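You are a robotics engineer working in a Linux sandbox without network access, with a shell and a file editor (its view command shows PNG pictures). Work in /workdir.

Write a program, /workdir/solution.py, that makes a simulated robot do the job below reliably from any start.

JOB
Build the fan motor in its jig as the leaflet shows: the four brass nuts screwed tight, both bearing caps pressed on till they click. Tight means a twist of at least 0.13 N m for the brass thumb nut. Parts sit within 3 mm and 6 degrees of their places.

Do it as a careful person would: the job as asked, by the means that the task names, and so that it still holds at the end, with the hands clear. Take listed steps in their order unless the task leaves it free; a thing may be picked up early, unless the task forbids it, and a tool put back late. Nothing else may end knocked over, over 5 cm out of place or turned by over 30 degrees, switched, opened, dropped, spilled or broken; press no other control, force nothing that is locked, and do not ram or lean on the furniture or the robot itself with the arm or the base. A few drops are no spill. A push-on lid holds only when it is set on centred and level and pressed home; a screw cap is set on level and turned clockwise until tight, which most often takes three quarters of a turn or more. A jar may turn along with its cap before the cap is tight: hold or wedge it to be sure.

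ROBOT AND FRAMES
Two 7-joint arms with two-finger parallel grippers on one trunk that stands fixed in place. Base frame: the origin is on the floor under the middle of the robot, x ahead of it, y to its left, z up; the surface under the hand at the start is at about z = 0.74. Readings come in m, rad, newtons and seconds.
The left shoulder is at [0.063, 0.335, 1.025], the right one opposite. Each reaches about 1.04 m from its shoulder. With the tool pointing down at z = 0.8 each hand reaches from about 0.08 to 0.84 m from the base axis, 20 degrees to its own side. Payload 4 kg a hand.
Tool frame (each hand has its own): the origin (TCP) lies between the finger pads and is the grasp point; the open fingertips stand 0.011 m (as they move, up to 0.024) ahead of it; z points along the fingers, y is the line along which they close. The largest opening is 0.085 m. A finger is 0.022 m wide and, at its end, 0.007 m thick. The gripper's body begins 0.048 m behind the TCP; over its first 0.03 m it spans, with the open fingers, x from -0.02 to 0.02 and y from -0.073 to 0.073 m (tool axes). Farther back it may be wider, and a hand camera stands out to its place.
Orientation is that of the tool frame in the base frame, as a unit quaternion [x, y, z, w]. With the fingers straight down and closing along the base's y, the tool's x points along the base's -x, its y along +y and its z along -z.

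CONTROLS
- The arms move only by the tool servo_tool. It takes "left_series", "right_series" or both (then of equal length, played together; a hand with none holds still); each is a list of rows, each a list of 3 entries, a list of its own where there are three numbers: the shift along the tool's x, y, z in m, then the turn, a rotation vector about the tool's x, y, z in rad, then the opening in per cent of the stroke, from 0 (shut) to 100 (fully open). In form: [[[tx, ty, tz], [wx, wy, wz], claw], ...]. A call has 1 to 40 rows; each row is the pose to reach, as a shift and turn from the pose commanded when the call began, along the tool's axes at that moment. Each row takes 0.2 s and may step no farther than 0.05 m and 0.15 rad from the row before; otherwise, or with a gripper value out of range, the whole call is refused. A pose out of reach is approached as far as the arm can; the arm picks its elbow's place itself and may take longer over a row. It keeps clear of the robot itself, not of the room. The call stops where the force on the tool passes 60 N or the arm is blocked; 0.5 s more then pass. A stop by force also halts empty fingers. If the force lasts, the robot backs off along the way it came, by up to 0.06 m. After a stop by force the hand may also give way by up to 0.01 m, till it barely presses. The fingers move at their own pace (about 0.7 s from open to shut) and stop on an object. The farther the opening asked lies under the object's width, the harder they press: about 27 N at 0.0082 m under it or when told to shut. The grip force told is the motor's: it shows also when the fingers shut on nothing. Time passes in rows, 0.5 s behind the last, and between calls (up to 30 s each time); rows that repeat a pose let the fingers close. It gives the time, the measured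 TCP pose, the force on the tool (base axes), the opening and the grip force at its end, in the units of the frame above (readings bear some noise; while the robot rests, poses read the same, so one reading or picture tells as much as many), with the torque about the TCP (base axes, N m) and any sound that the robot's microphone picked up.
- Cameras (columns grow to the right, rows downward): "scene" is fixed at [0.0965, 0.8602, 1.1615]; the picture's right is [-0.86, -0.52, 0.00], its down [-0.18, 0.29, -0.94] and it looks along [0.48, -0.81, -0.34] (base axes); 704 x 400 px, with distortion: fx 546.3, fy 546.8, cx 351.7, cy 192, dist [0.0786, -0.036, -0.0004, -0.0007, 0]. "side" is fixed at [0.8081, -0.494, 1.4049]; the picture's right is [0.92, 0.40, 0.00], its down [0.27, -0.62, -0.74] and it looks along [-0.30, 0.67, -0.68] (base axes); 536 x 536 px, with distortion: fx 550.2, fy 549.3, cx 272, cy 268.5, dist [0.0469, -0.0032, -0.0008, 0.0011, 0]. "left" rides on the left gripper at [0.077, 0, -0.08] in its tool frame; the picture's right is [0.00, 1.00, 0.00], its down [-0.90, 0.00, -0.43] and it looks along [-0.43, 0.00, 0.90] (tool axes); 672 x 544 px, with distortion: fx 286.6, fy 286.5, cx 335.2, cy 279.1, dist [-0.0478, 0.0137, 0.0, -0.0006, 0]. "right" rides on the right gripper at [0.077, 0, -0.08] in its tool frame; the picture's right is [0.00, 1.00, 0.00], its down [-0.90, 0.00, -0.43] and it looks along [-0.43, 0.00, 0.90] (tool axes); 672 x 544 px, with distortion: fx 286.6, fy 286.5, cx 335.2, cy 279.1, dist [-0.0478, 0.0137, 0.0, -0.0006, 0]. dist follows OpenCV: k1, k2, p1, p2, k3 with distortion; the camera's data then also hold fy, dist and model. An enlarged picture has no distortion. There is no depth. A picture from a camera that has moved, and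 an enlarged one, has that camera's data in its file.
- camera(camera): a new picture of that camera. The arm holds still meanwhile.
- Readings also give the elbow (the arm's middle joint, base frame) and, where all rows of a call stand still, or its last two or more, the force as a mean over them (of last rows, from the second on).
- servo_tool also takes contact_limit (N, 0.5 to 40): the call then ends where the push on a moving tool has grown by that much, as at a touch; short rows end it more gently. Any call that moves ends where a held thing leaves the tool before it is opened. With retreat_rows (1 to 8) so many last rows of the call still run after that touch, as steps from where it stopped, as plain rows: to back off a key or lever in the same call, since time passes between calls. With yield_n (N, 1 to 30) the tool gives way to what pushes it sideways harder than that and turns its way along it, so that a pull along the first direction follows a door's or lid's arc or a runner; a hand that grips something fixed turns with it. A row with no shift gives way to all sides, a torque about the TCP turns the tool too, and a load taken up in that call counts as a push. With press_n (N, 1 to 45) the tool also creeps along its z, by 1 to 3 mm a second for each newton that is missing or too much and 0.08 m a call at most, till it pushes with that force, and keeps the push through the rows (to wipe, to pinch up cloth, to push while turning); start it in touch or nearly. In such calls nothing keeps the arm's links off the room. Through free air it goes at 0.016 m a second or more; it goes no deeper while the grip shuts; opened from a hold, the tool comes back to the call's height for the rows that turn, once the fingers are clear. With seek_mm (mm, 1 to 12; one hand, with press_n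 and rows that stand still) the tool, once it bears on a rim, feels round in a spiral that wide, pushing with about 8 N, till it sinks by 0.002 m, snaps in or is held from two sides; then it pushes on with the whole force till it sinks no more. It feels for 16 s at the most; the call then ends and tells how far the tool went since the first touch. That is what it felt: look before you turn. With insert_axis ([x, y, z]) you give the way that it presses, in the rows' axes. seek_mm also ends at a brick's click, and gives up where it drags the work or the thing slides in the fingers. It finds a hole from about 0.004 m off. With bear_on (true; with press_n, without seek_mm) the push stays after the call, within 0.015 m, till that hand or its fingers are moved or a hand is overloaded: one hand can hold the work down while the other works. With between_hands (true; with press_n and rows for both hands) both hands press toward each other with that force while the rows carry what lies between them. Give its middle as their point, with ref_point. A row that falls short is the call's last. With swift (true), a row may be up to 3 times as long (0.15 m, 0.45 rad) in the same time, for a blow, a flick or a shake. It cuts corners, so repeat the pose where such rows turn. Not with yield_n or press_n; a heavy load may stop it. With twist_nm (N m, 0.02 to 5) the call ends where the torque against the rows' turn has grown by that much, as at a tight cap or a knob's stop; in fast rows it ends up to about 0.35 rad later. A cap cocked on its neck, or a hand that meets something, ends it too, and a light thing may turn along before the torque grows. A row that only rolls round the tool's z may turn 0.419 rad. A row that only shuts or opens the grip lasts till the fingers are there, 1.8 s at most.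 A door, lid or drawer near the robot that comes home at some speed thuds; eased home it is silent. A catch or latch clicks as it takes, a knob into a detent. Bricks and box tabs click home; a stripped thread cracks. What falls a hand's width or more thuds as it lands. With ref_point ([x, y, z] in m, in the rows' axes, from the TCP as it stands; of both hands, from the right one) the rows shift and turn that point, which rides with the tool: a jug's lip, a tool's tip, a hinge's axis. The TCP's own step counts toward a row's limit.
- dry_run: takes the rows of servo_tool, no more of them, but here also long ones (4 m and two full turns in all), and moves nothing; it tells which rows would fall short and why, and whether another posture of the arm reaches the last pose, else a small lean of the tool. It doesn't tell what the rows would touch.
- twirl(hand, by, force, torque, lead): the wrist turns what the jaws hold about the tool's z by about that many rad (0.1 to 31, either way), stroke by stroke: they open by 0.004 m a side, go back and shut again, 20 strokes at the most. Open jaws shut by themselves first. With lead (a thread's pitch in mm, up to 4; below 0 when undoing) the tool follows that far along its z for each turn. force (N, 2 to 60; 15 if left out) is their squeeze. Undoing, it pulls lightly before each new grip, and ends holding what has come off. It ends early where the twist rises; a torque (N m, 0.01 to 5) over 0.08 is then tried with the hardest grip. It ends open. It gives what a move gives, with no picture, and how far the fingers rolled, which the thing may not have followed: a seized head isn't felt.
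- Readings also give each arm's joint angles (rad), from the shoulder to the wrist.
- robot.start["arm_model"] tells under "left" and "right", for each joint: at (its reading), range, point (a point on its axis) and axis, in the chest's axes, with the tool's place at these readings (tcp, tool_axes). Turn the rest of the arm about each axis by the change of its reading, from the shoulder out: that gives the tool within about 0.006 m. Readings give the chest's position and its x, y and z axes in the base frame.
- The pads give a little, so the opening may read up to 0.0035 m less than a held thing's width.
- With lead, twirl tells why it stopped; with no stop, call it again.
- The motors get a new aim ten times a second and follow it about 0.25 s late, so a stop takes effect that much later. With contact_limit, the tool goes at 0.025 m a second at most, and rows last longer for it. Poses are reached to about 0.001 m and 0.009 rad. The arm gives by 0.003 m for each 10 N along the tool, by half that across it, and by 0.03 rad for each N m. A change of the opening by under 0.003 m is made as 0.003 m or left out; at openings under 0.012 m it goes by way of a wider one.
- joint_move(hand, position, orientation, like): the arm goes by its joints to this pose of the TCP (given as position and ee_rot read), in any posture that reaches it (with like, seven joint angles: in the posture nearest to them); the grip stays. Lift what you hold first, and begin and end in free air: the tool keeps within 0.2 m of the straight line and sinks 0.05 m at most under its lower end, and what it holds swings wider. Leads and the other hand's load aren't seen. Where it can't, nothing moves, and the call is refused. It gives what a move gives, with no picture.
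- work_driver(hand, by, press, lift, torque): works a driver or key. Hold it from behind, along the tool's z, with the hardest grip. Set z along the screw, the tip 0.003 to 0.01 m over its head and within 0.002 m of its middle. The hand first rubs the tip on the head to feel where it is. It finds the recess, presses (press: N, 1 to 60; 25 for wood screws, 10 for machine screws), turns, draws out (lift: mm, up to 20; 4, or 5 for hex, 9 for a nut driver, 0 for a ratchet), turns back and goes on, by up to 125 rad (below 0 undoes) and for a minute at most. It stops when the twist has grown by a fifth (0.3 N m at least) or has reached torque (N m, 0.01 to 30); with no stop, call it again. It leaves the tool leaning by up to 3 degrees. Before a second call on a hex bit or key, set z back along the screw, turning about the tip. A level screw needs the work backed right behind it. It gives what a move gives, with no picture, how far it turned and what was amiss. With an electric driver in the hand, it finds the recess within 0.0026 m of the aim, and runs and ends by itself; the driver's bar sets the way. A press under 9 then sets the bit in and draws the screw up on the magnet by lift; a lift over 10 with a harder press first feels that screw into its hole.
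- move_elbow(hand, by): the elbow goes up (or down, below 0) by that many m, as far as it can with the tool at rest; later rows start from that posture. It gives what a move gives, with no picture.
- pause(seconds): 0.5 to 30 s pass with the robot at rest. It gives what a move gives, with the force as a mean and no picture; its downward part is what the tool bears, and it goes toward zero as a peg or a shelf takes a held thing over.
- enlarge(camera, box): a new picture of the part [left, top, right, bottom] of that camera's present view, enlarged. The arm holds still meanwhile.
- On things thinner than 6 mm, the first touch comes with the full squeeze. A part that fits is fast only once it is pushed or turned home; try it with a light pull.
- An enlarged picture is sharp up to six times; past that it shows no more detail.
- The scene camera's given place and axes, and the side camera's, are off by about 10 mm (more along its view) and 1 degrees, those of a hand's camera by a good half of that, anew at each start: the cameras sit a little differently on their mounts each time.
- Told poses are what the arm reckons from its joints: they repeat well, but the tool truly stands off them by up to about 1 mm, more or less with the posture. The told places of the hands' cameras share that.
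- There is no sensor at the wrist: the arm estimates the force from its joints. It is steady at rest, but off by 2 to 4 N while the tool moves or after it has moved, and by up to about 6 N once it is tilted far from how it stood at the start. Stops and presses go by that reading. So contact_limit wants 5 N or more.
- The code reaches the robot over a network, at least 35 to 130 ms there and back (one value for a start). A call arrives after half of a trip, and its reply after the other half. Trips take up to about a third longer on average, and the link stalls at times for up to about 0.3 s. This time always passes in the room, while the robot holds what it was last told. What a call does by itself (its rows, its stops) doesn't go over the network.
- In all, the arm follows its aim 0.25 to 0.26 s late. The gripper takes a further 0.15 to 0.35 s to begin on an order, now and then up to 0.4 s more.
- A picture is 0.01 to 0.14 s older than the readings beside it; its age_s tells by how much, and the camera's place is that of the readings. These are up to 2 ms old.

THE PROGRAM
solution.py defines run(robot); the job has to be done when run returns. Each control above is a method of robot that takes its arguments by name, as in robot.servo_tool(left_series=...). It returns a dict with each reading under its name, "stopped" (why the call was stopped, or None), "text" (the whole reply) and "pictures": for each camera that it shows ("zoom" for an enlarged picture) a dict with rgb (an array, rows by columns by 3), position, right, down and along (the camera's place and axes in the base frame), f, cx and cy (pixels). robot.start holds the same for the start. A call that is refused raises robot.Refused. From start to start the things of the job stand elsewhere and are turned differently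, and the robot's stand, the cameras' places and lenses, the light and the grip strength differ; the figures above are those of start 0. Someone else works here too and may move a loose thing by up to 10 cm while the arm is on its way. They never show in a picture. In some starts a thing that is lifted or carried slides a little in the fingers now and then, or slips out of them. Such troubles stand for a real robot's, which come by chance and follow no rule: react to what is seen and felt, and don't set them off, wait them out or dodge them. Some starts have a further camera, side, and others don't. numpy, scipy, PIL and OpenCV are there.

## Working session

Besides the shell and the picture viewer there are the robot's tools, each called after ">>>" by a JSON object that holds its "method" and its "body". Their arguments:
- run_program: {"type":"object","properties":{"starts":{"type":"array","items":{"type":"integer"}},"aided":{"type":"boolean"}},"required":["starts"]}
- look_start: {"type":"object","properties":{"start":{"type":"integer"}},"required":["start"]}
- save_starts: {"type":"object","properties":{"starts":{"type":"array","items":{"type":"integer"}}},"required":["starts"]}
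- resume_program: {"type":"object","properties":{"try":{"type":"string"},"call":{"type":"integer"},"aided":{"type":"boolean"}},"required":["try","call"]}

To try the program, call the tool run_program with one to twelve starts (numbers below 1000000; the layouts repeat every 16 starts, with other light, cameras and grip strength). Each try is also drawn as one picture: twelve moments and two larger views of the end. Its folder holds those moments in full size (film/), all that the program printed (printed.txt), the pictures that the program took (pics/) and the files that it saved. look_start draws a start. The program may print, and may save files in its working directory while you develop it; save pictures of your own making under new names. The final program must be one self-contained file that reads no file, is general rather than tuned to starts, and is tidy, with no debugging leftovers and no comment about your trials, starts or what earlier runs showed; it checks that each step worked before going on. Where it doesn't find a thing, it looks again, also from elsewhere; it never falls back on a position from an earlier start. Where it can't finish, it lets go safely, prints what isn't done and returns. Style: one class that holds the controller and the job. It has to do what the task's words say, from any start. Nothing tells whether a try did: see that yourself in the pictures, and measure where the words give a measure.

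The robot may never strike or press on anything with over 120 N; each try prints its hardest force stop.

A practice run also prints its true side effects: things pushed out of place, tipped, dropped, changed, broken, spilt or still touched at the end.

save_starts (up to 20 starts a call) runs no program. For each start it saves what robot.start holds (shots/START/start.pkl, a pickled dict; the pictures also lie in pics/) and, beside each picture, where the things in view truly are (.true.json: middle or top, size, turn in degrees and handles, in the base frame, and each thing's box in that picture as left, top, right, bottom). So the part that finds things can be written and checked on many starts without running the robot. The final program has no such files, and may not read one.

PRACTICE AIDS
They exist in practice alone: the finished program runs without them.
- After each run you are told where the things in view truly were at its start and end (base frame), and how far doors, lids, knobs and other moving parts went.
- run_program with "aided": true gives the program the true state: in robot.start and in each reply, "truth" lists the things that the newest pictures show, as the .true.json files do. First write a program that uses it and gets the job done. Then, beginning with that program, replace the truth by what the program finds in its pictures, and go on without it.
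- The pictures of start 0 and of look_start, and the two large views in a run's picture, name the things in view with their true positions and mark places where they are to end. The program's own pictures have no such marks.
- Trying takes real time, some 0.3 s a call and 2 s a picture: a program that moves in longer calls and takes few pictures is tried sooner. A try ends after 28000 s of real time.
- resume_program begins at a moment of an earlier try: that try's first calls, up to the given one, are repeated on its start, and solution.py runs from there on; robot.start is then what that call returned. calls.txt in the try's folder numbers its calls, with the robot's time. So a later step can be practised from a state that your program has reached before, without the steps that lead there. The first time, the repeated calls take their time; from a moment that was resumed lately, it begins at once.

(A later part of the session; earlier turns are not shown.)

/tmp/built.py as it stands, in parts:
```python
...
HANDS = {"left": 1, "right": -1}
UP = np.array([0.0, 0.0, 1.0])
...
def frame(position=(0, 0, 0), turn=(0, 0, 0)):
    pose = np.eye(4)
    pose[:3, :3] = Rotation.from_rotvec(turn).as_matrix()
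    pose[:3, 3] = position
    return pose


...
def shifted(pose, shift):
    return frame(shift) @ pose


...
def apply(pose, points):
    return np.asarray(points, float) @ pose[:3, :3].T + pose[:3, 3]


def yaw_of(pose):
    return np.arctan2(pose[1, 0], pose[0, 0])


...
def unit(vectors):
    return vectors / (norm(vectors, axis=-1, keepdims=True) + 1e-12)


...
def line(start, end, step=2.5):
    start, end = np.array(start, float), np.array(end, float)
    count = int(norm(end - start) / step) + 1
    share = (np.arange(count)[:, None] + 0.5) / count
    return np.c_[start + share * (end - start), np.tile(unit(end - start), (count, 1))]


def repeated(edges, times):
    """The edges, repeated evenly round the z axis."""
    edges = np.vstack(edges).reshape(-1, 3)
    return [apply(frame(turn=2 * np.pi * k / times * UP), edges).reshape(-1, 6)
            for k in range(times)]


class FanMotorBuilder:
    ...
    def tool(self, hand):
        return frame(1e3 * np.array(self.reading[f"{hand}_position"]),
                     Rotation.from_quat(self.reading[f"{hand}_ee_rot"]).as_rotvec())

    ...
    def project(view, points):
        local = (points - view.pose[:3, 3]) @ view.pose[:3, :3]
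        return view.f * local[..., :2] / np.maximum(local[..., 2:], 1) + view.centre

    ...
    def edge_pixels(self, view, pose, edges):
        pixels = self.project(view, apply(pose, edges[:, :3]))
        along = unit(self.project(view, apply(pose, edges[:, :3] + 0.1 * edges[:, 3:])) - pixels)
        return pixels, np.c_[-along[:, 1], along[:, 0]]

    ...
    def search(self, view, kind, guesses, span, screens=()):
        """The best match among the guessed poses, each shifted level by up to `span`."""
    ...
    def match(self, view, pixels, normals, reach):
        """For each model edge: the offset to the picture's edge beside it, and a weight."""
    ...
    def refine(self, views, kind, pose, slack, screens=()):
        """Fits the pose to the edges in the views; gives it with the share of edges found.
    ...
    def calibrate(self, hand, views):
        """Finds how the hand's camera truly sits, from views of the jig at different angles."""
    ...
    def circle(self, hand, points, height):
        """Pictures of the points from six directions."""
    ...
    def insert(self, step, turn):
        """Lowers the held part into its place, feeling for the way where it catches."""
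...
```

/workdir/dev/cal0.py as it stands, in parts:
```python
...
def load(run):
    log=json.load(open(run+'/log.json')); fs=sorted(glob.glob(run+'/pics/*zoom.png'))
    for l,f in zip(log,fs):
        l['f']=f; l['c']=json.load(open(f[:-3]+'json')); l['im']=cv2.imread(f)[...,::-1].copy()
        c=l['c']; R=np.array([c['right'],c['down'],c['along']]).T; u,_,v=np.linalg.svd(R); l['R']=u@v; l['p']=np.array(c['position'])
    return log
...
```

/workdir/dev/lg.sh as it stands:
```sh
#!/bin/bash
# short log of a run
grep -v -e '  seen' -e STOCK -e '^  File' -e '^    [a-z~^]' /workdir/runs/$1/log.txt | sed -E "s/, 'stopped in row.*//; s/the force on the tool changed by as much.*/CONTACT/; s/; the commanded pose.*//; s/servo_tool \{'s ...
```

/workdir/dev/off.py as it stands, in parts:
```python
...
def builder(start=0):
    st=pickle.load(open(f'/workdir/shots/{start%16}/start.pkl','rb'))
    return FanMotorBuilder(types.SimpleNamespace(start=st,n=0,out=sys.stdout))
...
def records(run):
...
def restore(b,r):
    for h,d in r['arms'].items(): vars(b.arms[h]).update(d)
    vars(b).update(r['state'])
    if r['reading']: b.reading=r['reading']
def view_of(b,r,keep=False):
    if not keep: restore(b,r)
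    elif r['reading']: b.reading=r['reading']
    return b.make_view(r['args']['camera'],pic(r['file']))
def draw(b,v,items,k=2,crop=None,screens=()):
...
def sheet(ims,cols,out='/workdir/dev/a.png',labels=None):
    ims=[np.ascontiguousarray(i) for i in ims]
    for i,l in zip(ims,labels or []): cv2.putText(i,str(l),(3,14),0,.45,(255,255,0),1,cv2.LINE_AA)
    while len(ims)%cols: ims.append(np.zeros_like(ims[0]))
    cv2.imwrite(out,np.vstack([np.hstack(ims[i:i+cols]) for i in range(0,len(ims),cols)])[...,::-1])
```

```bash
cd /workdir && grep -h -e calib -e mount runs/022_start*/log.txt | cut -c1-170; cat > dev/t20.py <<'E'
import sys; sys.path.insert(0,'dev')
from off import *
run='runs/'+sys.argv[1]; hand=sys.argv[2]
R=records(run); b=builder(int(run.split('start')[1]))
rs=[r for r in R[:45] if r['name']=='enlarge' and 'circle' in r['stack'] and r['args']['camera']==hand]
views=[view_of(b,r) for r in rs]
print([r['n'] for r in rs])
for r,v in zip(rs,views): print(v.read[:3,3], np.array(r['reading'][hand+'_joint angles']), r['pics']['zoom'].get('age_s'), (inv(v.read)@v.told)[:3,3], 1e3*Rotation.from_matrix((inv(b.arms[hand].mount)@inv(v.read)@v.told)[:3,:3]).as_rotvec())
ims=[]
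for view in views:
    ray = unit(b.jig[:3, 3] - view.pose[:3, 3])
    guesses = [shifted(b.jig, depth * ray) @ frame(turn=yaw * UP) for depth in range(-20, 21, 4) for yaw in (-0.025, 0, 0.025)]
    pose = b.search(view, "jig", guesses, 28)
    for _ in range(2): pose, support = b.refine([view], "jig", pose, (10, 10, 0.03, 0.05))
    print(pose[:3,3],1e3*Rotation.from_matrix(pose[:3,:3]).as_rotvec(),support)
    ims.append(draw(b,view,[('jig',pose)],k=1))
sheet([cv2.resize(i,(600,486)) for i in ims],3)
b.calibrate(hand,views)
E
python3 dev/t20.py 022_start39 right
```

```text
38#16 mount left [76.85, 0.01, -79.7, 1.16, -0.44, 0.74]
38#16 calib left 6 [-1.54, -3.22, -4.58] [-2.94, -6.45, -0.11] [630.34, -18.97, 739.67] 2.31 0.33
66#29 mount right [76.95, 0.03, -79.92, -0.78, 0.12, 0.72]
66#29 calib right 6 [3.11, -2.99, -7.57] [-9.52, -8.04, 11.1] [630.31, -19.78, 740.55] -3.01 0.25
37#16 mount left [76.91, -0.06, -79.51, 0.62, 0.96, 0.95]
37#16 calib left 6 [-8.17, -0.36, 6.6] [-6.55, 10.74, -8.77] [629.91, -19.58, 739.8] 0.7 0.22
65#29 mount right [77.04, -0.01, -79.8, -0.44, -0.8, 0.82]
65#29 calib right 6 [1.02, 6.89, -3.93] [-0.41, -8.84, 0.38] [629.95, -19.71, 740.34] 0.76 0.39
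34#16 mount left [76.94, 0.11, -79.63, 0.97, -0.34, 0.65]
34#16 calib left 6 [6.63, 3.79, -2.3] [2.97, 16.27, -11.08] [679.4, 29.85, 739.92] 3.64 0.21
62#29 mount right [76.95, -0.03, -80.18, -0.63, 0.34, 0.38]
62#29 calib right 6 [-1.81, 1.91, 3.5] [-6.75, -4.9, -5.71] [680.85, 29.21, 740.56] 1.08 0.43
37#16 mount left [76.97, -0.01, -79.3, 1.01, -0.35, 1.21]
37#16 calib left 6 [3.98, -8.3, 1.56] [-11.29, -1.77, -11.61] [530.07, -20.63, 740.1] 6.38 0.55
65#29 mount right [76.99, -0.08, -80.4, -0.64, 0.24, 0.25]
65#29 calib right 6 [-3.46, -1.75, -6.8] [0.52, 2.3, 13.49] [529.67, -20.67, 740.94] -2.96 0.25
36#16 mount left [76.9, -0.0, -80.05, -0.82, -0.28, 0.26]
36#16 calib left 6 [0.33, 0.83, 10.24] [6.9, -4.33, -5.4] [579.44, 79.3, 738.79] -4.05 0.53
63#29 mount right [76.97, -0.09, -79.78, 0.56, 0.24, 0.63]
63#29 calib right 6 [4.42, 3.47, -10.56] [-2.56, 6.36, 9.05] [581.08, 80.25, 740.4] 0.04 0.42
43#18 mount left [76.95, 0.12, -79.84, 0.91, -0.11, 0.44]
43#18 calib left 6 [0.9, -4.98, 4.27] [-0.15, -7.56, -10.83] [581.1, -119.77, 740.66] 5.02 0.35
71#31 mount right [76.91, 0.01, -80.08, -0.57, 0.27, 0.4]
71#31 calib right 6 [-2.27, -2.75, -9.13] [5.13, -2.89, -0.65] [579.03, -120.5, 740.54] -2.38 0.45
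37#16 mount left [76.92, 0.08, -80.14, 0.95, 0.88, 0.13]
37#16 calib left 6 [-7.16, -1.42, 6.95] [11.67, 0.22, -3.8] [679.59, -19.77, 740.29] -0.49 0.27
64#29 mount right [76.99, 0.06, -80.4, -0.37, -0.34, 0.12]
64#29 calib right 6 [-2.69, 4.31, 2.88] [6.5, 7.02, 4.45] [679.56, -19.85, 740.75] 1.67 0.41
38#16 mount left [76.84, -0.01, -79.52, 0.83, -1.19, 0.96]
38#16 calib left 6 [5.55, -0.44, 1.81] [3.07, -16.15, -2.51] [680.63, 30.54, 739.97] -0.6 0.19
65#29 mount right [77.0, 0.09, -80.27, -0.63, 0.7, 0.39]
65#29 calib right 6 [-7.98, -0.22, -5.97] [-4.94, -18.65, -8.13] [680.16, 31.26, 740.18] 5.05 0.25
33#16 mount left [76.91, 0.12, -80.55, 0.58, 1.01, -0.13]
33#16 calib left 6 [-1.0, -0.77, 6.33] [11.5, -9.0, 7.37] [679.9, -119.82, 740.33] 2.68 0.32
61#29 mount right [77.01, -0.01, -80.65, -0.13, -0.64, -0.1]
61#29 calib right 6 [-2.03, 3.66, -6.05] [7.39, 2.57, 26.29] [678.5, -120.59, 740.11] -6.67 0.82
46#18 mount left [77.14, -0.16, -80.21, -1.0, -0.36, 0.11]
46#18 calib left 6 [-0.36, 4.12, -0.65] [5.35, 6.23, 1.5] [529.72, -70.19, 739.6] 1.17 0.37
73#31 mount right [77.16, -0.15, -80.43, 0.5, 0.14, 0.05]
73#31 calib right 6 [-5.22, -4.14, -6.56] [7.95, 3.96, -0.12] [529.66, -70.09, 740.21] -1.49 0.21
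[19, 21, 23, 25, 27, 29]
[ 568.2 -157.9  922.2] [ 0.15  0.43 -0.24  1.89  0.27  0.4  -0.25] 0.018 [ 76.65   0.47 -80.74] [-2.97 -1.09 -2.09]
[ 645.1 -106.9  921.5] [ 0.51  0.71  0.06  1.27  0.23  0.97 -0.95] 0.036 [ 77.15   0.76 -80.33] [-3.13 -1.22 -2.11]
[664.2 -69.8 922. ] [ 0.45  0.96  0.14  0.72 -0.12  1.47 -1.63] 0.04 [ 77.51   0.39 -80.7 ] [-3.1   1.16 -1.03]
[ 678.4 -121.3  921.8] [ 0.27  0.95 -0.14  0.74  0.12  1.45 -0.05] 0.046 [ 76.86   0.5  -80.6 ] [-2.8  -0.17 -0.61]
[ 676.4 -107.6  922.1] [ 0.21  0.99 -0.42  0.72  0.35  1.48  1.44] 0.028 [ 76.37  -0.35 -80.5 ] [ 0.15 -1.39 -0.76]
[ 614.2 -229.   921.8] [-0.26  0.63 -0.46  1.52 -0.01  0.82  0.94] 0.046 [ 76.35   0.13 -80.81] [-0.67 -2.22 -3.19]
[ 679.43 -119.75  733.09] [-11.21   0.77  17.73] 0.975103734439834
[ 679.21 -121.86  733.58] [-9.33  4.55 17.16] 0.9695121951219512
[ 678.52 -120.04  734.03] [-2.46  4.75 17.65] 0.9835728952772074
[ 677.31 -122.07  733.54] [-7.68  3.93 17.66] 0.975103734439834
[ 679.52 -122.31  733.56] [-5.57 -1.01 18.34] 0.9833333333333333
[ 677.48 -119.46  732.56] [-7.03 -2.55 18.26] 0.9688796680497925
61#0 mount right [77.01, -0.01, -80.65, -0.13, -0.64, -0.1]
61#0 calib right 6 [-2.03, 3.66, -6.05] [7.39, 2.57, 26.29] [678.5, -120.59, 740.11] -6.67 0.82
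```

View /workdir/dev/a.png

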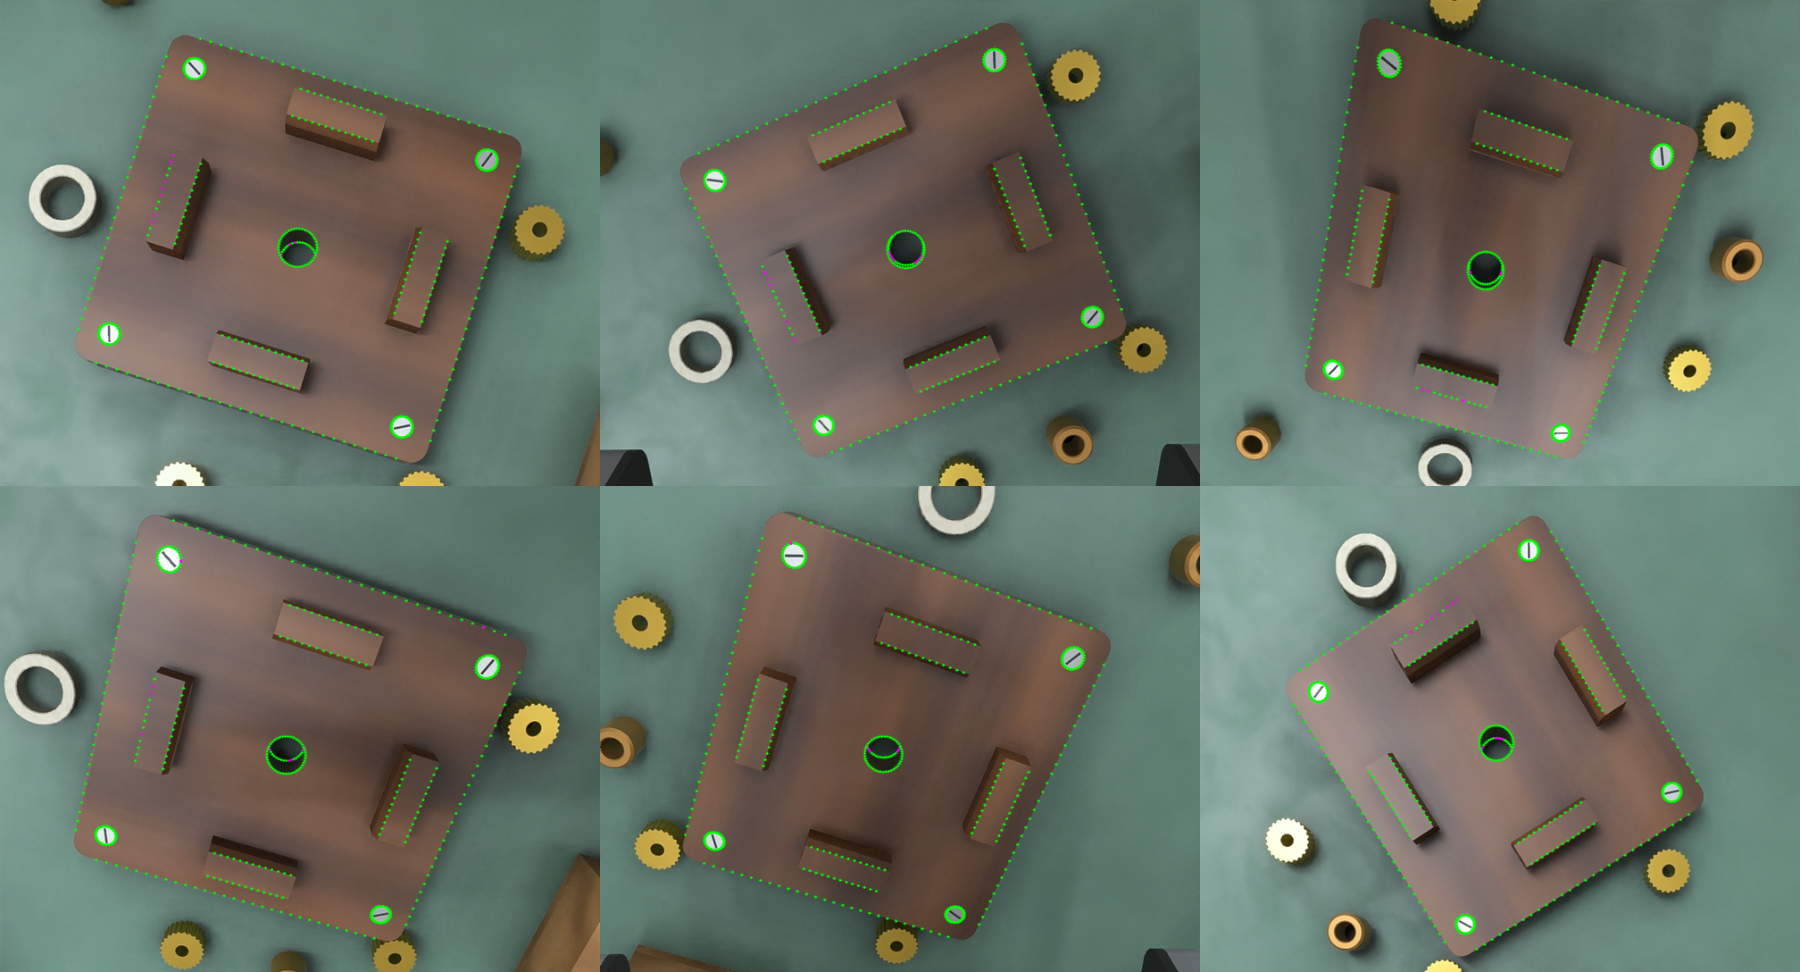

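```bash
cd /workdir && dev/lg.sh 022_start39 170 | head -70
```

```text
33#16 mount left [76.91, 0.12, -80.55, 0.58, 1.01, -0.13]
33#16 calib left 6 [-1.0, -0.77, 6.33] [11.5, -9.0, 7.37] [679.9, -119.82, 740.33] 2.68 0.32
61#29 mount right [77.01, -0.01, -80.65, -0.13, -0.64, -0.1]
61#29 calib right 6 [-2.03, 3.66, -6.05] [7.39, 2.57, 26.29] [678.5, -120.59, 740.11] -6.67 0.82
72#39 PICK studded bell left 0.28 5.68 [744.26, 99.36, 740.34] 0.0 50.0
97#42   locate studded bell [-0.26, -0.07, -0.08] -0.61 0.86
104#45   gripped studded bell 76.0 28.9
105#47   locate studded bell [-1.75, 0.23, -6.08] 0.8 0.83
105#47   gauge studded bell [-1.76, -0.17, -0.09] [1.82, -7.77, 0.81] 0.83
109#50   locate studded bell [-0.06, -0.08, -5.99] 0.25 0.87
109#50   gauge studded bell [-0.06, -0.08, 0.01] [-0.87, 0.51, 0.25] 0.87
109#50   locate jig [-0.09, -0.18, -0.06] 0.06 0.92
115#53   touch [0.44, -0.39, -0.12] [-0.4, -1.7, 4.1]
118#56   locate studded bell [0.23, -0.09, -0.1] -7.56 0.87
118#56   inspect studded bell [0.23, -0.09, -0.1] 0.0 0.87 [101.66, 0.05, 1.08]
118#56 PICK bearing right 0 0.02 [584.95, -151.13, 740.2] 0.0 8.06
129#60   locate bearing [-3.39, 1.25, 0.09] 0.0 0.8
133#63   gripped bearing 15.6 28.7
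134#65   locate bearing [-1.23, 0.16, -10.47] 0.0 0.2
134#65 TROUBLE the bearing does not sit right in the fingers
134#65 SET DOWN bearing [581.56, -149.88, 740.18]
184#94   fallen? bearing [-96.93, -28.97, 8.66] 0.06 0.6
184#94   fallen? bearing [-96.93, -28.97, 8.66] 0.06 0.6
184#94   fallen? bearing [-96.93, -28.97, 8.66] 0.06 0.6
184#94   fallen? bearing [-96.93, -28.97, 8.66] 0.06 0.6
184#94   fallen? bearing [-7.38, -43.36, 24.77] 1.51 0.53
184#94   fallen? bearing [-39.35, -135.85, 6.66] 1.93 0.5
184#94   fallen? bearing [-49.31, -136.39, 4.71] 1.91 0.46
184#94 PICK bearing right 0 0.04 [584.3, -149.42, 740.19] 0.0 6.85
204#96   locate bearing [-3.39, 1.86, 0.06] 0.0 0.83
208#99   gripped bearing 16.0 28.3
209#101   locate bearing [-0.06, 0.39, -8.96] 0.0 0.23
209#101 TROUBLE the bearing does not sit right in the fingers
209#101 SET DOWN bearing [580.91, -147.56, 740.15]
260#130   fallen? bearing [-95.85, -27.42, 9.24] 0.03 0.62
260#130   fallen? bearing [-95.85, -27.42, 9.24] 0.03 0.62
260#130   fallen? bearing [-95.85, -27.42, 9.24] 0.03 0.62
260#130   fallen? bearing [-95.85, -27.42, 9.24] 0.03 0.62
260#130   fallen? bearing [-42.4, -135.14, 7.91] 1.9 0.56
260#130   fallen? bearing [-48.87, -135.91, 5.56] 1.9 0.45
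260#130 PICK bearing right 0 0.05 [585.1, -146.93, 740.19] 0.0 6.29
281#132   locate bearing [-4.26, 0.99, 0.08] 0.0 0.84
286#135   gripped bearing 15.6 27.9
287#137   locate bearing [0.78, 0.96, -7.67] 0.0 0.18
287#137 TROUBLE the bearing does not sit right in the fingers
287#137 SET DOWN bearing [580.84, -145.94, 740.16]
338#166   fallen? bearing [-97.27, -25.05, 9.15] 0.05 0.6
338#166   fallen? bearing [-97.27, -25.05, 9.15] 0.05 0.6
338#166   fallen? bearing [-97.27, -25.05, 9.15] 0.05 0.6
338#166   fallen? bearing [-97.27, -25.05, 9.15] 0.05 0.6
338#166   fallen? bearing [-8.53, -46.07, 24.52] 1.55 0.59
338#166   fallen? bearing [-8.53, -46.07, 24.52] 1.55 0.59
338#166   fallen? bearing [-43.6, -134.52, 9.71] 1.9 0.57
338#166   fallen? bearing [-43.57, -134.52, 9.72] 1.9 0.57
338#166 PICK bearing right 0 0.05 [584.3, -145.34, 740.2] 0.0 6.3
361#168   locate bearing [-4.24, 1.49, 0.15] 0.0 0.78
365#171   gripped bearing 15.6 28.6
366#173   locate bearing [-0.61, 2.04, -7.57] 0.0 0.3
366#173 TROUBLE the bearing does not sit right in the fingers
366#173 SET DOWN bearing [580.07, -143.85, 740.23]
   >#192 move_elbow {'right hand out of reach, approached as far as the arm can': 'row 1'}
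420#204   fallen? bearing [-97.33, -23.4, 9.48] 0.04 0.58
420#204   fallen? bearing [-97.33, -23.4, 9.48] 0.04 0.58
420#204   fallen? bearing [-97.33, -23.4, 9.48] 0.04 0.58
420#204   fallen? bearing [-97.33, -23.4, 9.48] 0.04 0.58
420#204   fallen? bearing [-48.34, -12.5, 22.74] 1.61 0.55
420#204   fallen? bearing [-48.34, -12.5, 22.74] 1.61 0.55
420#204   fallen? bearing [-9.87, 42.18, 21.49] 1.6 0.49
420#204   fallen? bearing [-0.11, 32.07, 26.49] 1.66 0.46
420#204   fallen? bearing [-8.03, -43.03, 24.13] 1.48 0.45
```

```bash
cd /workdir && cat > dev/t21.py <<'E'
import sys; sys.path.insert(0,'dev')
from off import *
run='runs/022_start39'
R=records(run); b=builder(39)
ims=[]
for n in (60,65,101):
    r=R[n-1]; v=view_of(b,r)
    tr=[t for t in r['reply']['truth'] if 'bearing' in str(t).lower()]
    print(n,v.tool[:3,3],v.pose[:3,3],yaw_of(v.tool),r['args'],r['pics']['zoom']['f'],r['pics']['zoom']['cx'],r['pics']['zoom']['cy']); print(tr)
    items=[('bearing',v.tool@b.held.pose)] if b.held else []
    ims.append(draw(b,v,items,k=1))
sheet(ims,3)
print(json.load(open(run+'/pics/000_right.json')))
print(json.load(open(run+'/pics/000_left.json')))
E
python3 dev/t21.py
```

```text
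60 [ 584.82 -150.76  800.86] [ 659.25 -134.23  888.64] 0.1949200846508874 {'camera': 'right', 'box': [271, 242, 410, 355]} 1370.6 310.0 178.2
[{'name': 'sleeve bearing', 'centre': [0.76, -0.02, 0.748], 'size': [0.016, 0.016, 0.017], 'yaw': 105.0, 'tilt': 0, 'foot_top_z': [0.74, 0.757]}, {'name': 'sleeve bearing', 'centre': [0.584, -0.151, 0.748], 'size': [0.016, 0.016, 0.017], 'yaw': -28.0, 'tilt': 0, 'foot_top_z': [0.74, 0.757]}, {'name': 'blue bearing cap', 'centre': [0.509, 0.191, 0.745], 'size': [0.031, 0.031, 0.01], 'yaw': 65.0, 'tilt': 0, 'foot_top_z': [0.74, 0.75]}, {'name': 'black bearing cap', 'centre': [0.544, -0.224, 0.745], 'size': [0.031, 0.031, 0.01], 'yaw': 93.0, 'tilt': 0, 'foot_top_z': [0.74, 0.75]}]
65 [ 581.47 -149.46  786.81] [ 655.95 -132.94  874.54] 0.19500828858495764 {'camera': 'right', 'box': [257, 259, 423, 393]} 1147.2 316.0 81.6
[{'name': 'sleeve bearing', 'centre': [0.76, -0.02, 0.748], 'size': [0.016, 0.016, 0.017], 'yaw': 105.0, 'tilt': 0, 'foot_top_z': [0.74, 0.757]}, {'name': 'sleeve bearing', 'centre': [0.584, -0.149, 0.76], 'size': [0.016, 0.016, 0.017], 'yaw': -29.0, 'tilt': 0, 'foot_top_z': [0.751, 0.769]}, {'name': 'blue bearing cap', 'centre': [0.509, 0.191, 0.745], 'size': [0.031, 0.031, 0.01], 'yaw': 65.0, 'tilt': 0, 'foot_top_z': [0.74, 0.75]}, {'name': 'black bearing cap', 'centre': [0.544, -0.224, 0.745], 'size': [0.031, 0.031, 0.01], 'yaw': 93.0, 'tilt': 0, 'foot_top_z': [0.74, 0.75]}]
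101 [ 580.29 -147.69  786.37] [ 656.86 -145.93  873.84] -0.004972638005485941 {'camera': 'right', 'box': [258, 258, 423, 392]} 1150.6 313.8 85.1
[{'name': 'sleeve bearing', 'centre': [0.76, -0.02, 0.748], 'size': [0.016, 0.016, 0.017], 'yaw': 105.0, 'tilt': 0, 'foot_top_z': [0.74, 0.757]}, {'name': 'sleeve bearing', 'centre': [0.583, -0.147, 0.76], 'size': [0.016, 0.016, 0.017], 'yaw': -29.0, 'tilt': 1, 'foot_top_z': [0.751, 0.769]}, {'name': 'blue bearing cap', 'centre': [0.509, 0.191, 0.745], 'size': [0.031, 0.031, 0.01], 'yaw': 65.0, 'tilt': 0, 'foot_top_z': [0.74, 0.75]}, {'name': 'black bearing cap', 'centre': [0.544, -0.224, 0.745], 'size': [0.031, 0.031, 0.01], 'yaw': 93.0, 'tilt': 0, 'foot_top_z': [0.74, 0.75]}]
{'position': [0.4197, -0.2214, 1.0907], 'right': [-0.0033, 1.0, -0.0034], 'down': [0.9025, 0.0045, 0.4306], 'along': [0.4306, -0.0017, -0.9025], 'f': 286.6, 'cx': 335.2, 'cy': 279.1, 'fy': 286.5, 'dist': [-0.0478, 0.0137, 0.0, -0.0006, 0], 'model': 'radial', 'age_s': 0.029}
{'position': [0.3726, 0.0998, 1.1296], 'right': [-0.0012, 1.0, 0.0001], 'down': [0.9028, 0.0011, 0.4301], 'along': [0.4301, 0.0006, -0.9028], 'f': 286.6, 'cx': 335.2, 'cy': 279.1, 'fy': 286.5, 'dist': [-0.0478, 0.0137, 0.0, -0.0006, 0], 'model': 'radial', 'age_s': 0.027}
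```

View /workdir/dev/a.png

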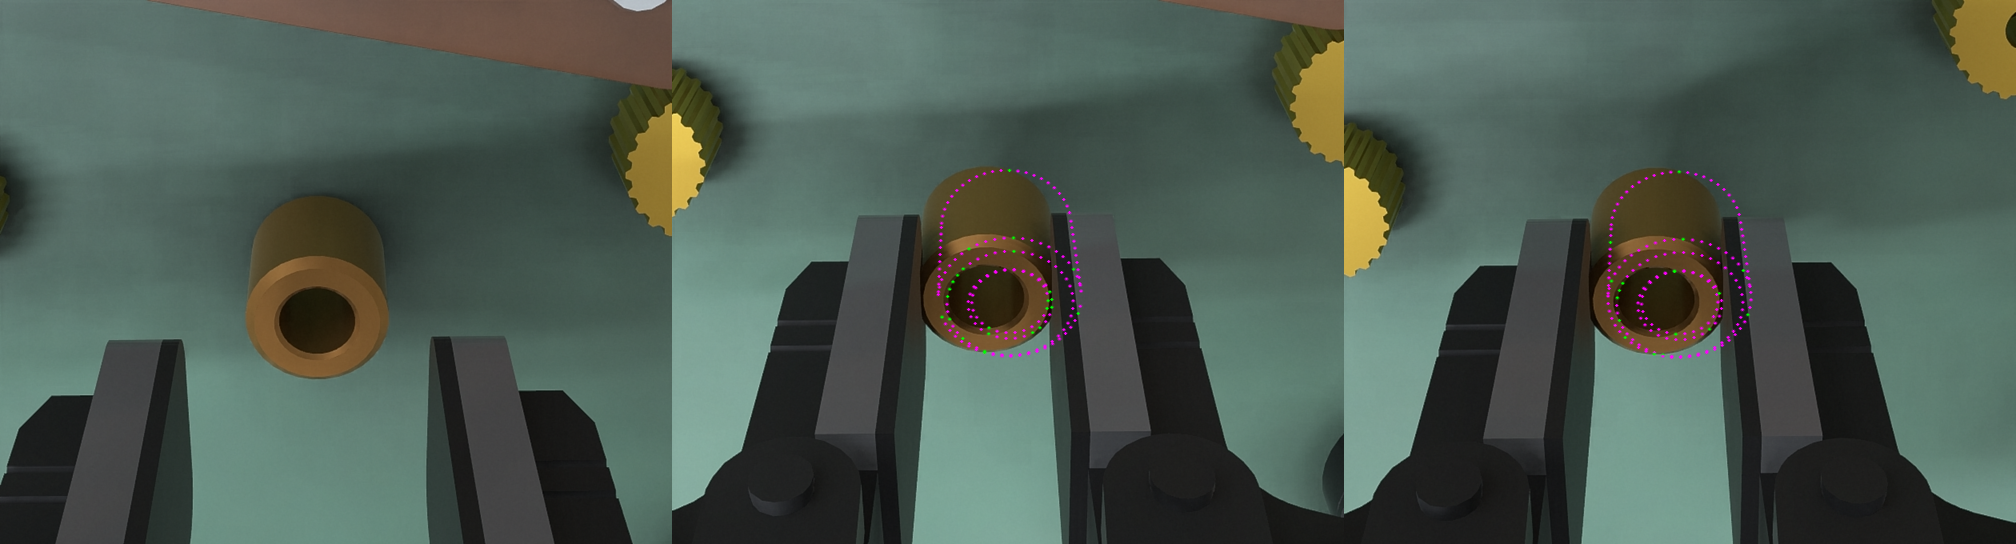

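```bash
cd /workdir && cat > dev/t22.py <<'E'
import sys; sys.path.insert(0,'dev')
from off import *
import copy
D=[]
for run in sorted(glob.glob('runs/022_*')):
    R=records(run); b=builder(int(run.split('start')[1]))
    after=[r for r in R if 'scan' in r['stack']][0]
    for hand in HANDS:
        r=[r for r in R[:45] if r['name']=='enlarge' and 'find_jig' in r['stack'] and r['args']['camera']==hand][0]
        rs=[r for r in R[:45] if r['name']=='enlarge' and 'circle' in r['stack'] and r['args']['camera']==hand]
        D.append(dict(run=run,hand=hand,wide=r,circle=rs,after=after))
pickle.dump(D,open('/tmp/cal.pkl','wb'))
ims=[]
for d in D[:6]:
    v=view_of(b,d['wide']); print(v.width)
    ims.append(cv2.resize(v.rgb[290:500,110:560],None,fx=2,fy=2,interpolation=cv2.INTER_CUBIC).clip(0,255).astype('u1'))
sheet(ims,2)
E
python3 dev/t22.py
```

```text
85.0
85.0
85.2
85.2
85.3
85.3
```

View /workdir/dev/a.png

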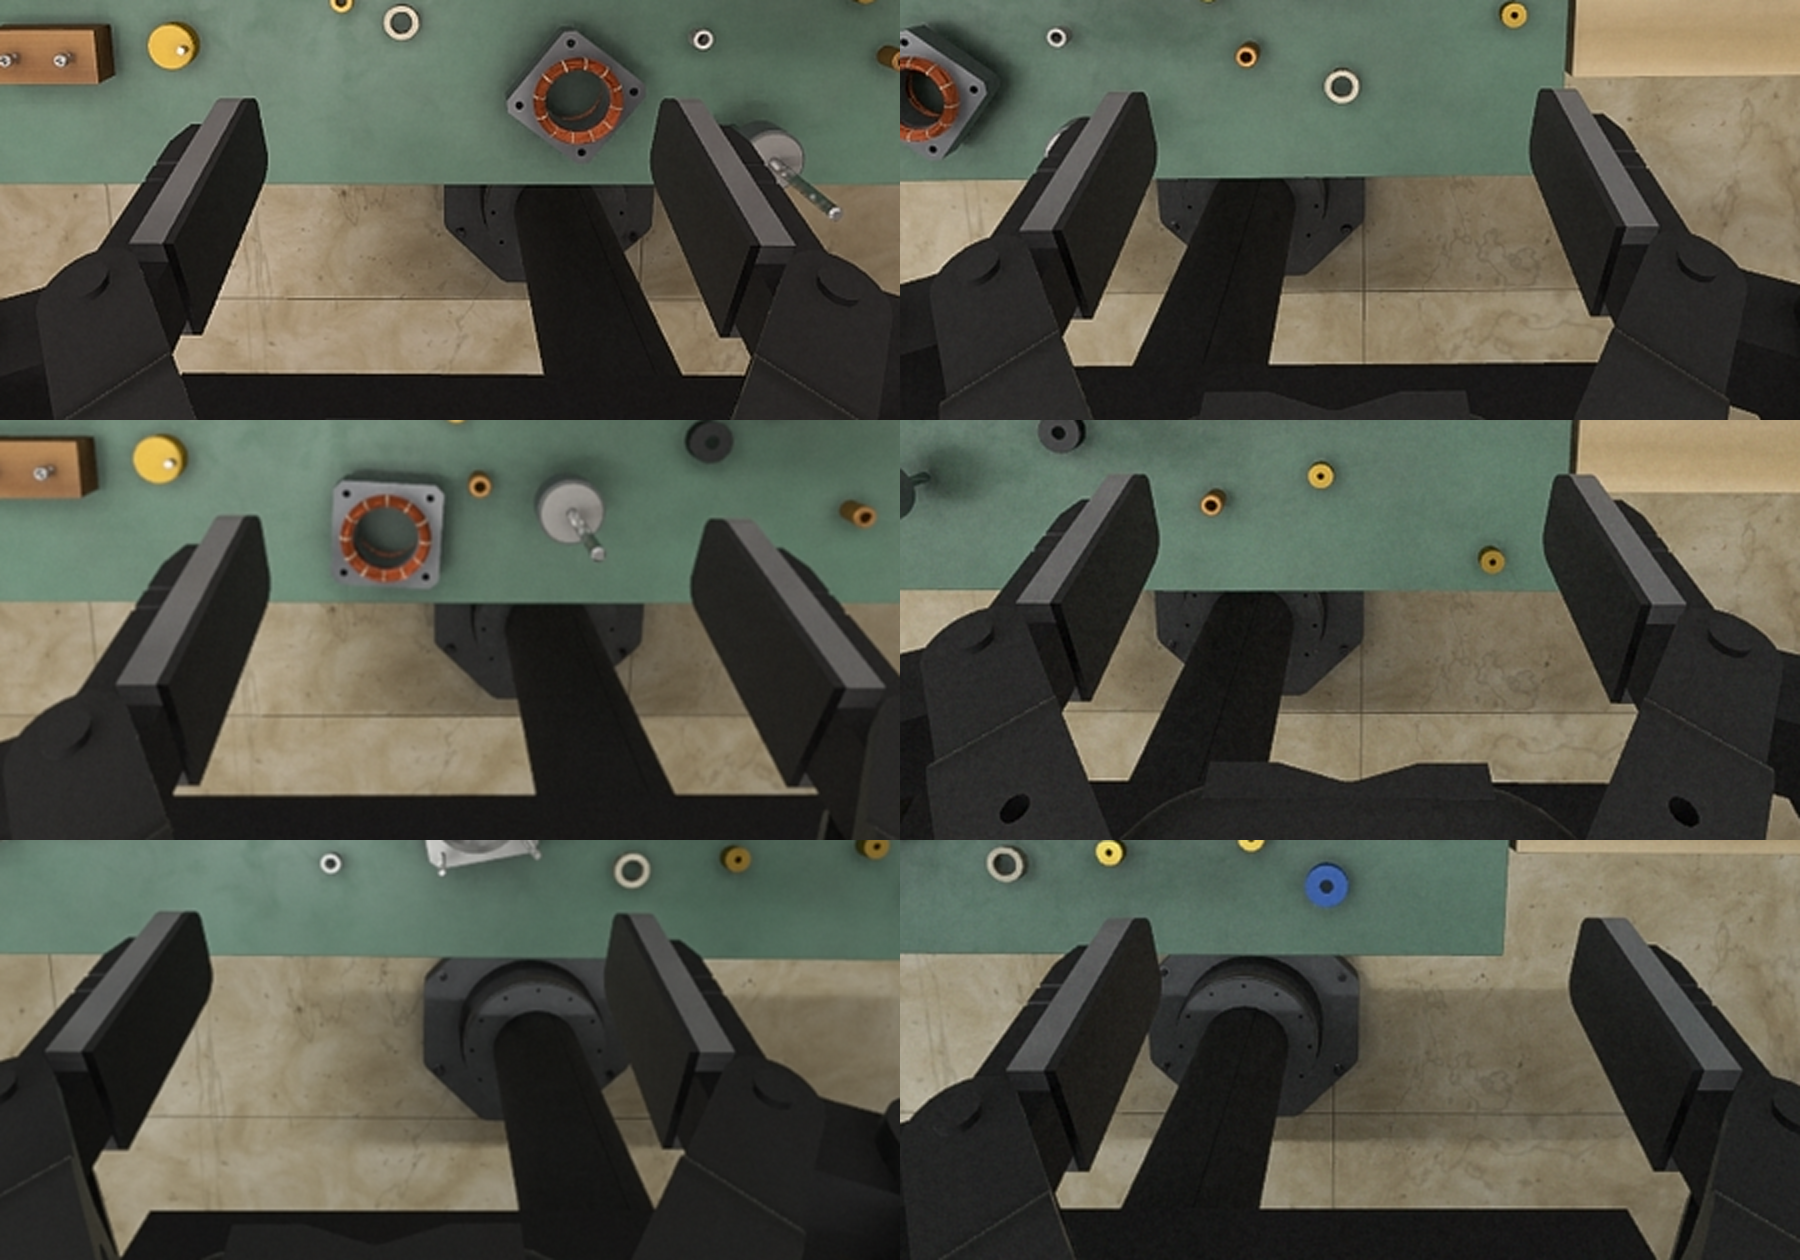

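```bash
cd /workdir && cat > dev/t23.py <<'E'
import sys; sys.path.insert(0,'dev')
from off import *
D=pickle.load(open('/tmp/cal.pkl','rb')); b=builder(0)
V=[]
for d in D:
    restore(b,d['after']); v=view_of(b,d['wide'],keep=True); V.append(v)
def edges(p):
    yo,yb,yi,zt,ztop,ztip,xf,xr,sl=p
    return np.vstack(repeated([line((xf,yo+sl,-23),(xf,yo-sl,8),2),line((xf,yb+sl,-23),(xf,yb-sl,8),2),line((xr,yi+sl,-23),(xr,yi-sl,5),2),
        line((xf,44,zt),(xf,48.5,zt),.5),line((xf,45.5,ztop),(xf,48.5,ztop),.5),line((-7,yi-sl,ztip),(7,yi-sl,ztip),2)],1))
def both(p):
    e=edges(p); return np.vstack([e,e*[1,-1,1,1,-1,1]])
p=np.array([49.8,44.5,42.7,10.3,-26,11.3,11,-11,0.]); X=np.zeros((len(V),6))
for reach in (7,5,4,3,2,1.5,1.5):
    M=[]
    for v,x in zip(V,X):
        px,n=b.edge_pixels(v,v.tool@frame(x[:3],x[3:]/100),both(p)); o,w=b.match(v,px,n,reach); M.append((px+o[:,None]*n,n,w))
    def f(z):
        q=z[:9]; Y=z[9:].reshape(-1,6); e=both(q)
        return np.concatenate([np.sqrt(w)*((b.project(v,apply(v.tool@frame(x[:3],x[3:]/100),e[:,:3]))-t)*n).sum(1) for v,x,(t,n,w) in zip(V,Y,M)]+[Y.ravel()*.3,(q-[49.8,44.5,42.7,10.3,-26,11.3,11,-11,0])*[.3,.3,1,.3,.3,1,10,10,1]])
    z=least_squares(f,np.r_[p,X.ravel()],loss='soft_l1',f_scale=.3,max_nfev=8); p=z.x[:9]; X=z.x[9:].reshape(-1,6)
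    print(reach,p,z.fun.std())
for d,x,v in zip(D,X,V): print(d['run'][-7:],d['hand'],x[:3],x[3:]*10,v.width)
print(X.mean(0),X.std(0))
ims=[]
for v,x in list(zip(V,X))[14:18]:
    k=3; im=cv2.resize(v.rgb,None,fx=k,fy=k,interpolation=cv2.INTER_CUBIC).clip(0,255).astype('u1')
    px,n=b.edge_pixels(v,v.tool@frame(x[:3],x[3:]/100),both(p)); o,w=b.match(v,px,n,1.5)
    for q,ok in zip(px,(w>0)&(abs(o)<.7)): cv2.circle(im,tuple(int(t) for t in np.rint(((q+.5)*k-.5)*16)),20,(0,255,0) if ok else (255,0,255),-1,cv2.LINE_AA,4)
    ims.append(im[900:1440,400:1600])
sheet(ims[:2]+ims[3:],1)
E
python3 dev/t23.py
```

```text
7 [ 50.02  44.76  42.77   8.99 -25.79  11.19   9.97 -11.05  -0.02] 1.1783995959242495
5 [ 49.95  44.77  42.81   8.78 -25.74  11.25  10.13 -11.11  -0.  ] 0.5112237843409891
4 [ 49.53  44.39  42.95   8.06 -26.24  11.55  10.84 -11.27  -0.  ] 0.30430792634284887
3 [ 49.47  44.34  42.84   7.98 -26.34  11.34  10.98 -10.99  -0.01] 0.1811905319753714
2 [ 49.49  44.36  42.86   8.   -26.39  11.35  10.98 -10.99  -0.02] 0.17764560284551328
1.5 [ 49.49  44.36  42.86   7.99 -26.39  11.35  10.98 -10.99  -0.02] 0.17693543383453633
1.5 [ 49.49  44.36  42.86   7.99 -26.39  11.35  10.98 -10.99  -0.02] 0.17644165937417355
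start17 left [-0.16 -0.5   0.29] [-0.52 -2.78 -0.62] 85.0
start17 right [0.02 0.08 0.32] [ 3.39 -0.99  5.38] 85.0
start18 left [-0.45 -0.19  0.14] [ 0.16 -2.39  0.92] 85.2
start18 right [-0.65  0.27  0.08] [ 2.43 -0.9   1.62] 85.2
start22 left [-0.63  0.35 -0.06] [ 2.19 -2.81 -1.04] 85.3
start22 right [-0.02  1.09  0.03] [ 7.79 -6.11 -3.19] 85.3
start26 left [-0.09  1.25  0.52] [ 6.69 -0.08 -3.95] 85.2
start26 right [-0.93 -0.84 -0.8 ] [-4.7  -2.25  1.02] 85.2
start27 left [-0.99 -0.37  0.07] [ 3.08 -4.98 10.86] 85.2
start27 right [ 0.27 -0.56  0.67] [-1.63 -6.92 -0.49] 85.2
start29 left [ 0.36 -0.16  0.12] [ 0.44 -2.59 -4.43] 85.1
start29 right [-0.56  0.95 -0.61] [4.91 0.72 5.44] 85.1
start30 left [-0.57 -0.14  0.04] [ 0.18 -1.06  1.96] 85.2
start30 right [-0.95  0.11  0.04] [ 2.42 -1.83 -0.27] 85.2
start35 left [-0.03 -0.53  0.01] [ 2.42 -7.02  4.97] 85.3
start35 right [ 0.13  0.67 -0.39] [ 2.12 -2.75 -3.4 ] 85.3
start39 left [-0.51  0.27  0.08] [ 3.22 -2.91  0.85] 85.1
start39 right [ 0.59 -2.3  -0.89] [ 11.7  -17.34 -14.7 ] 85.1
start40 left [-0.39 -0.43 -0.26] [-2.44 -2.27 -1.46] 85.1
start40 right [-0.61 -0.21 -0.48] [-0.7  -6.88  1.1 ] 85.1
[-0.31 -0.06 -0.05  0.22 -0.37  0.  ] [0.44 0.76 0.4  0.36 0.38 0.49]
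```

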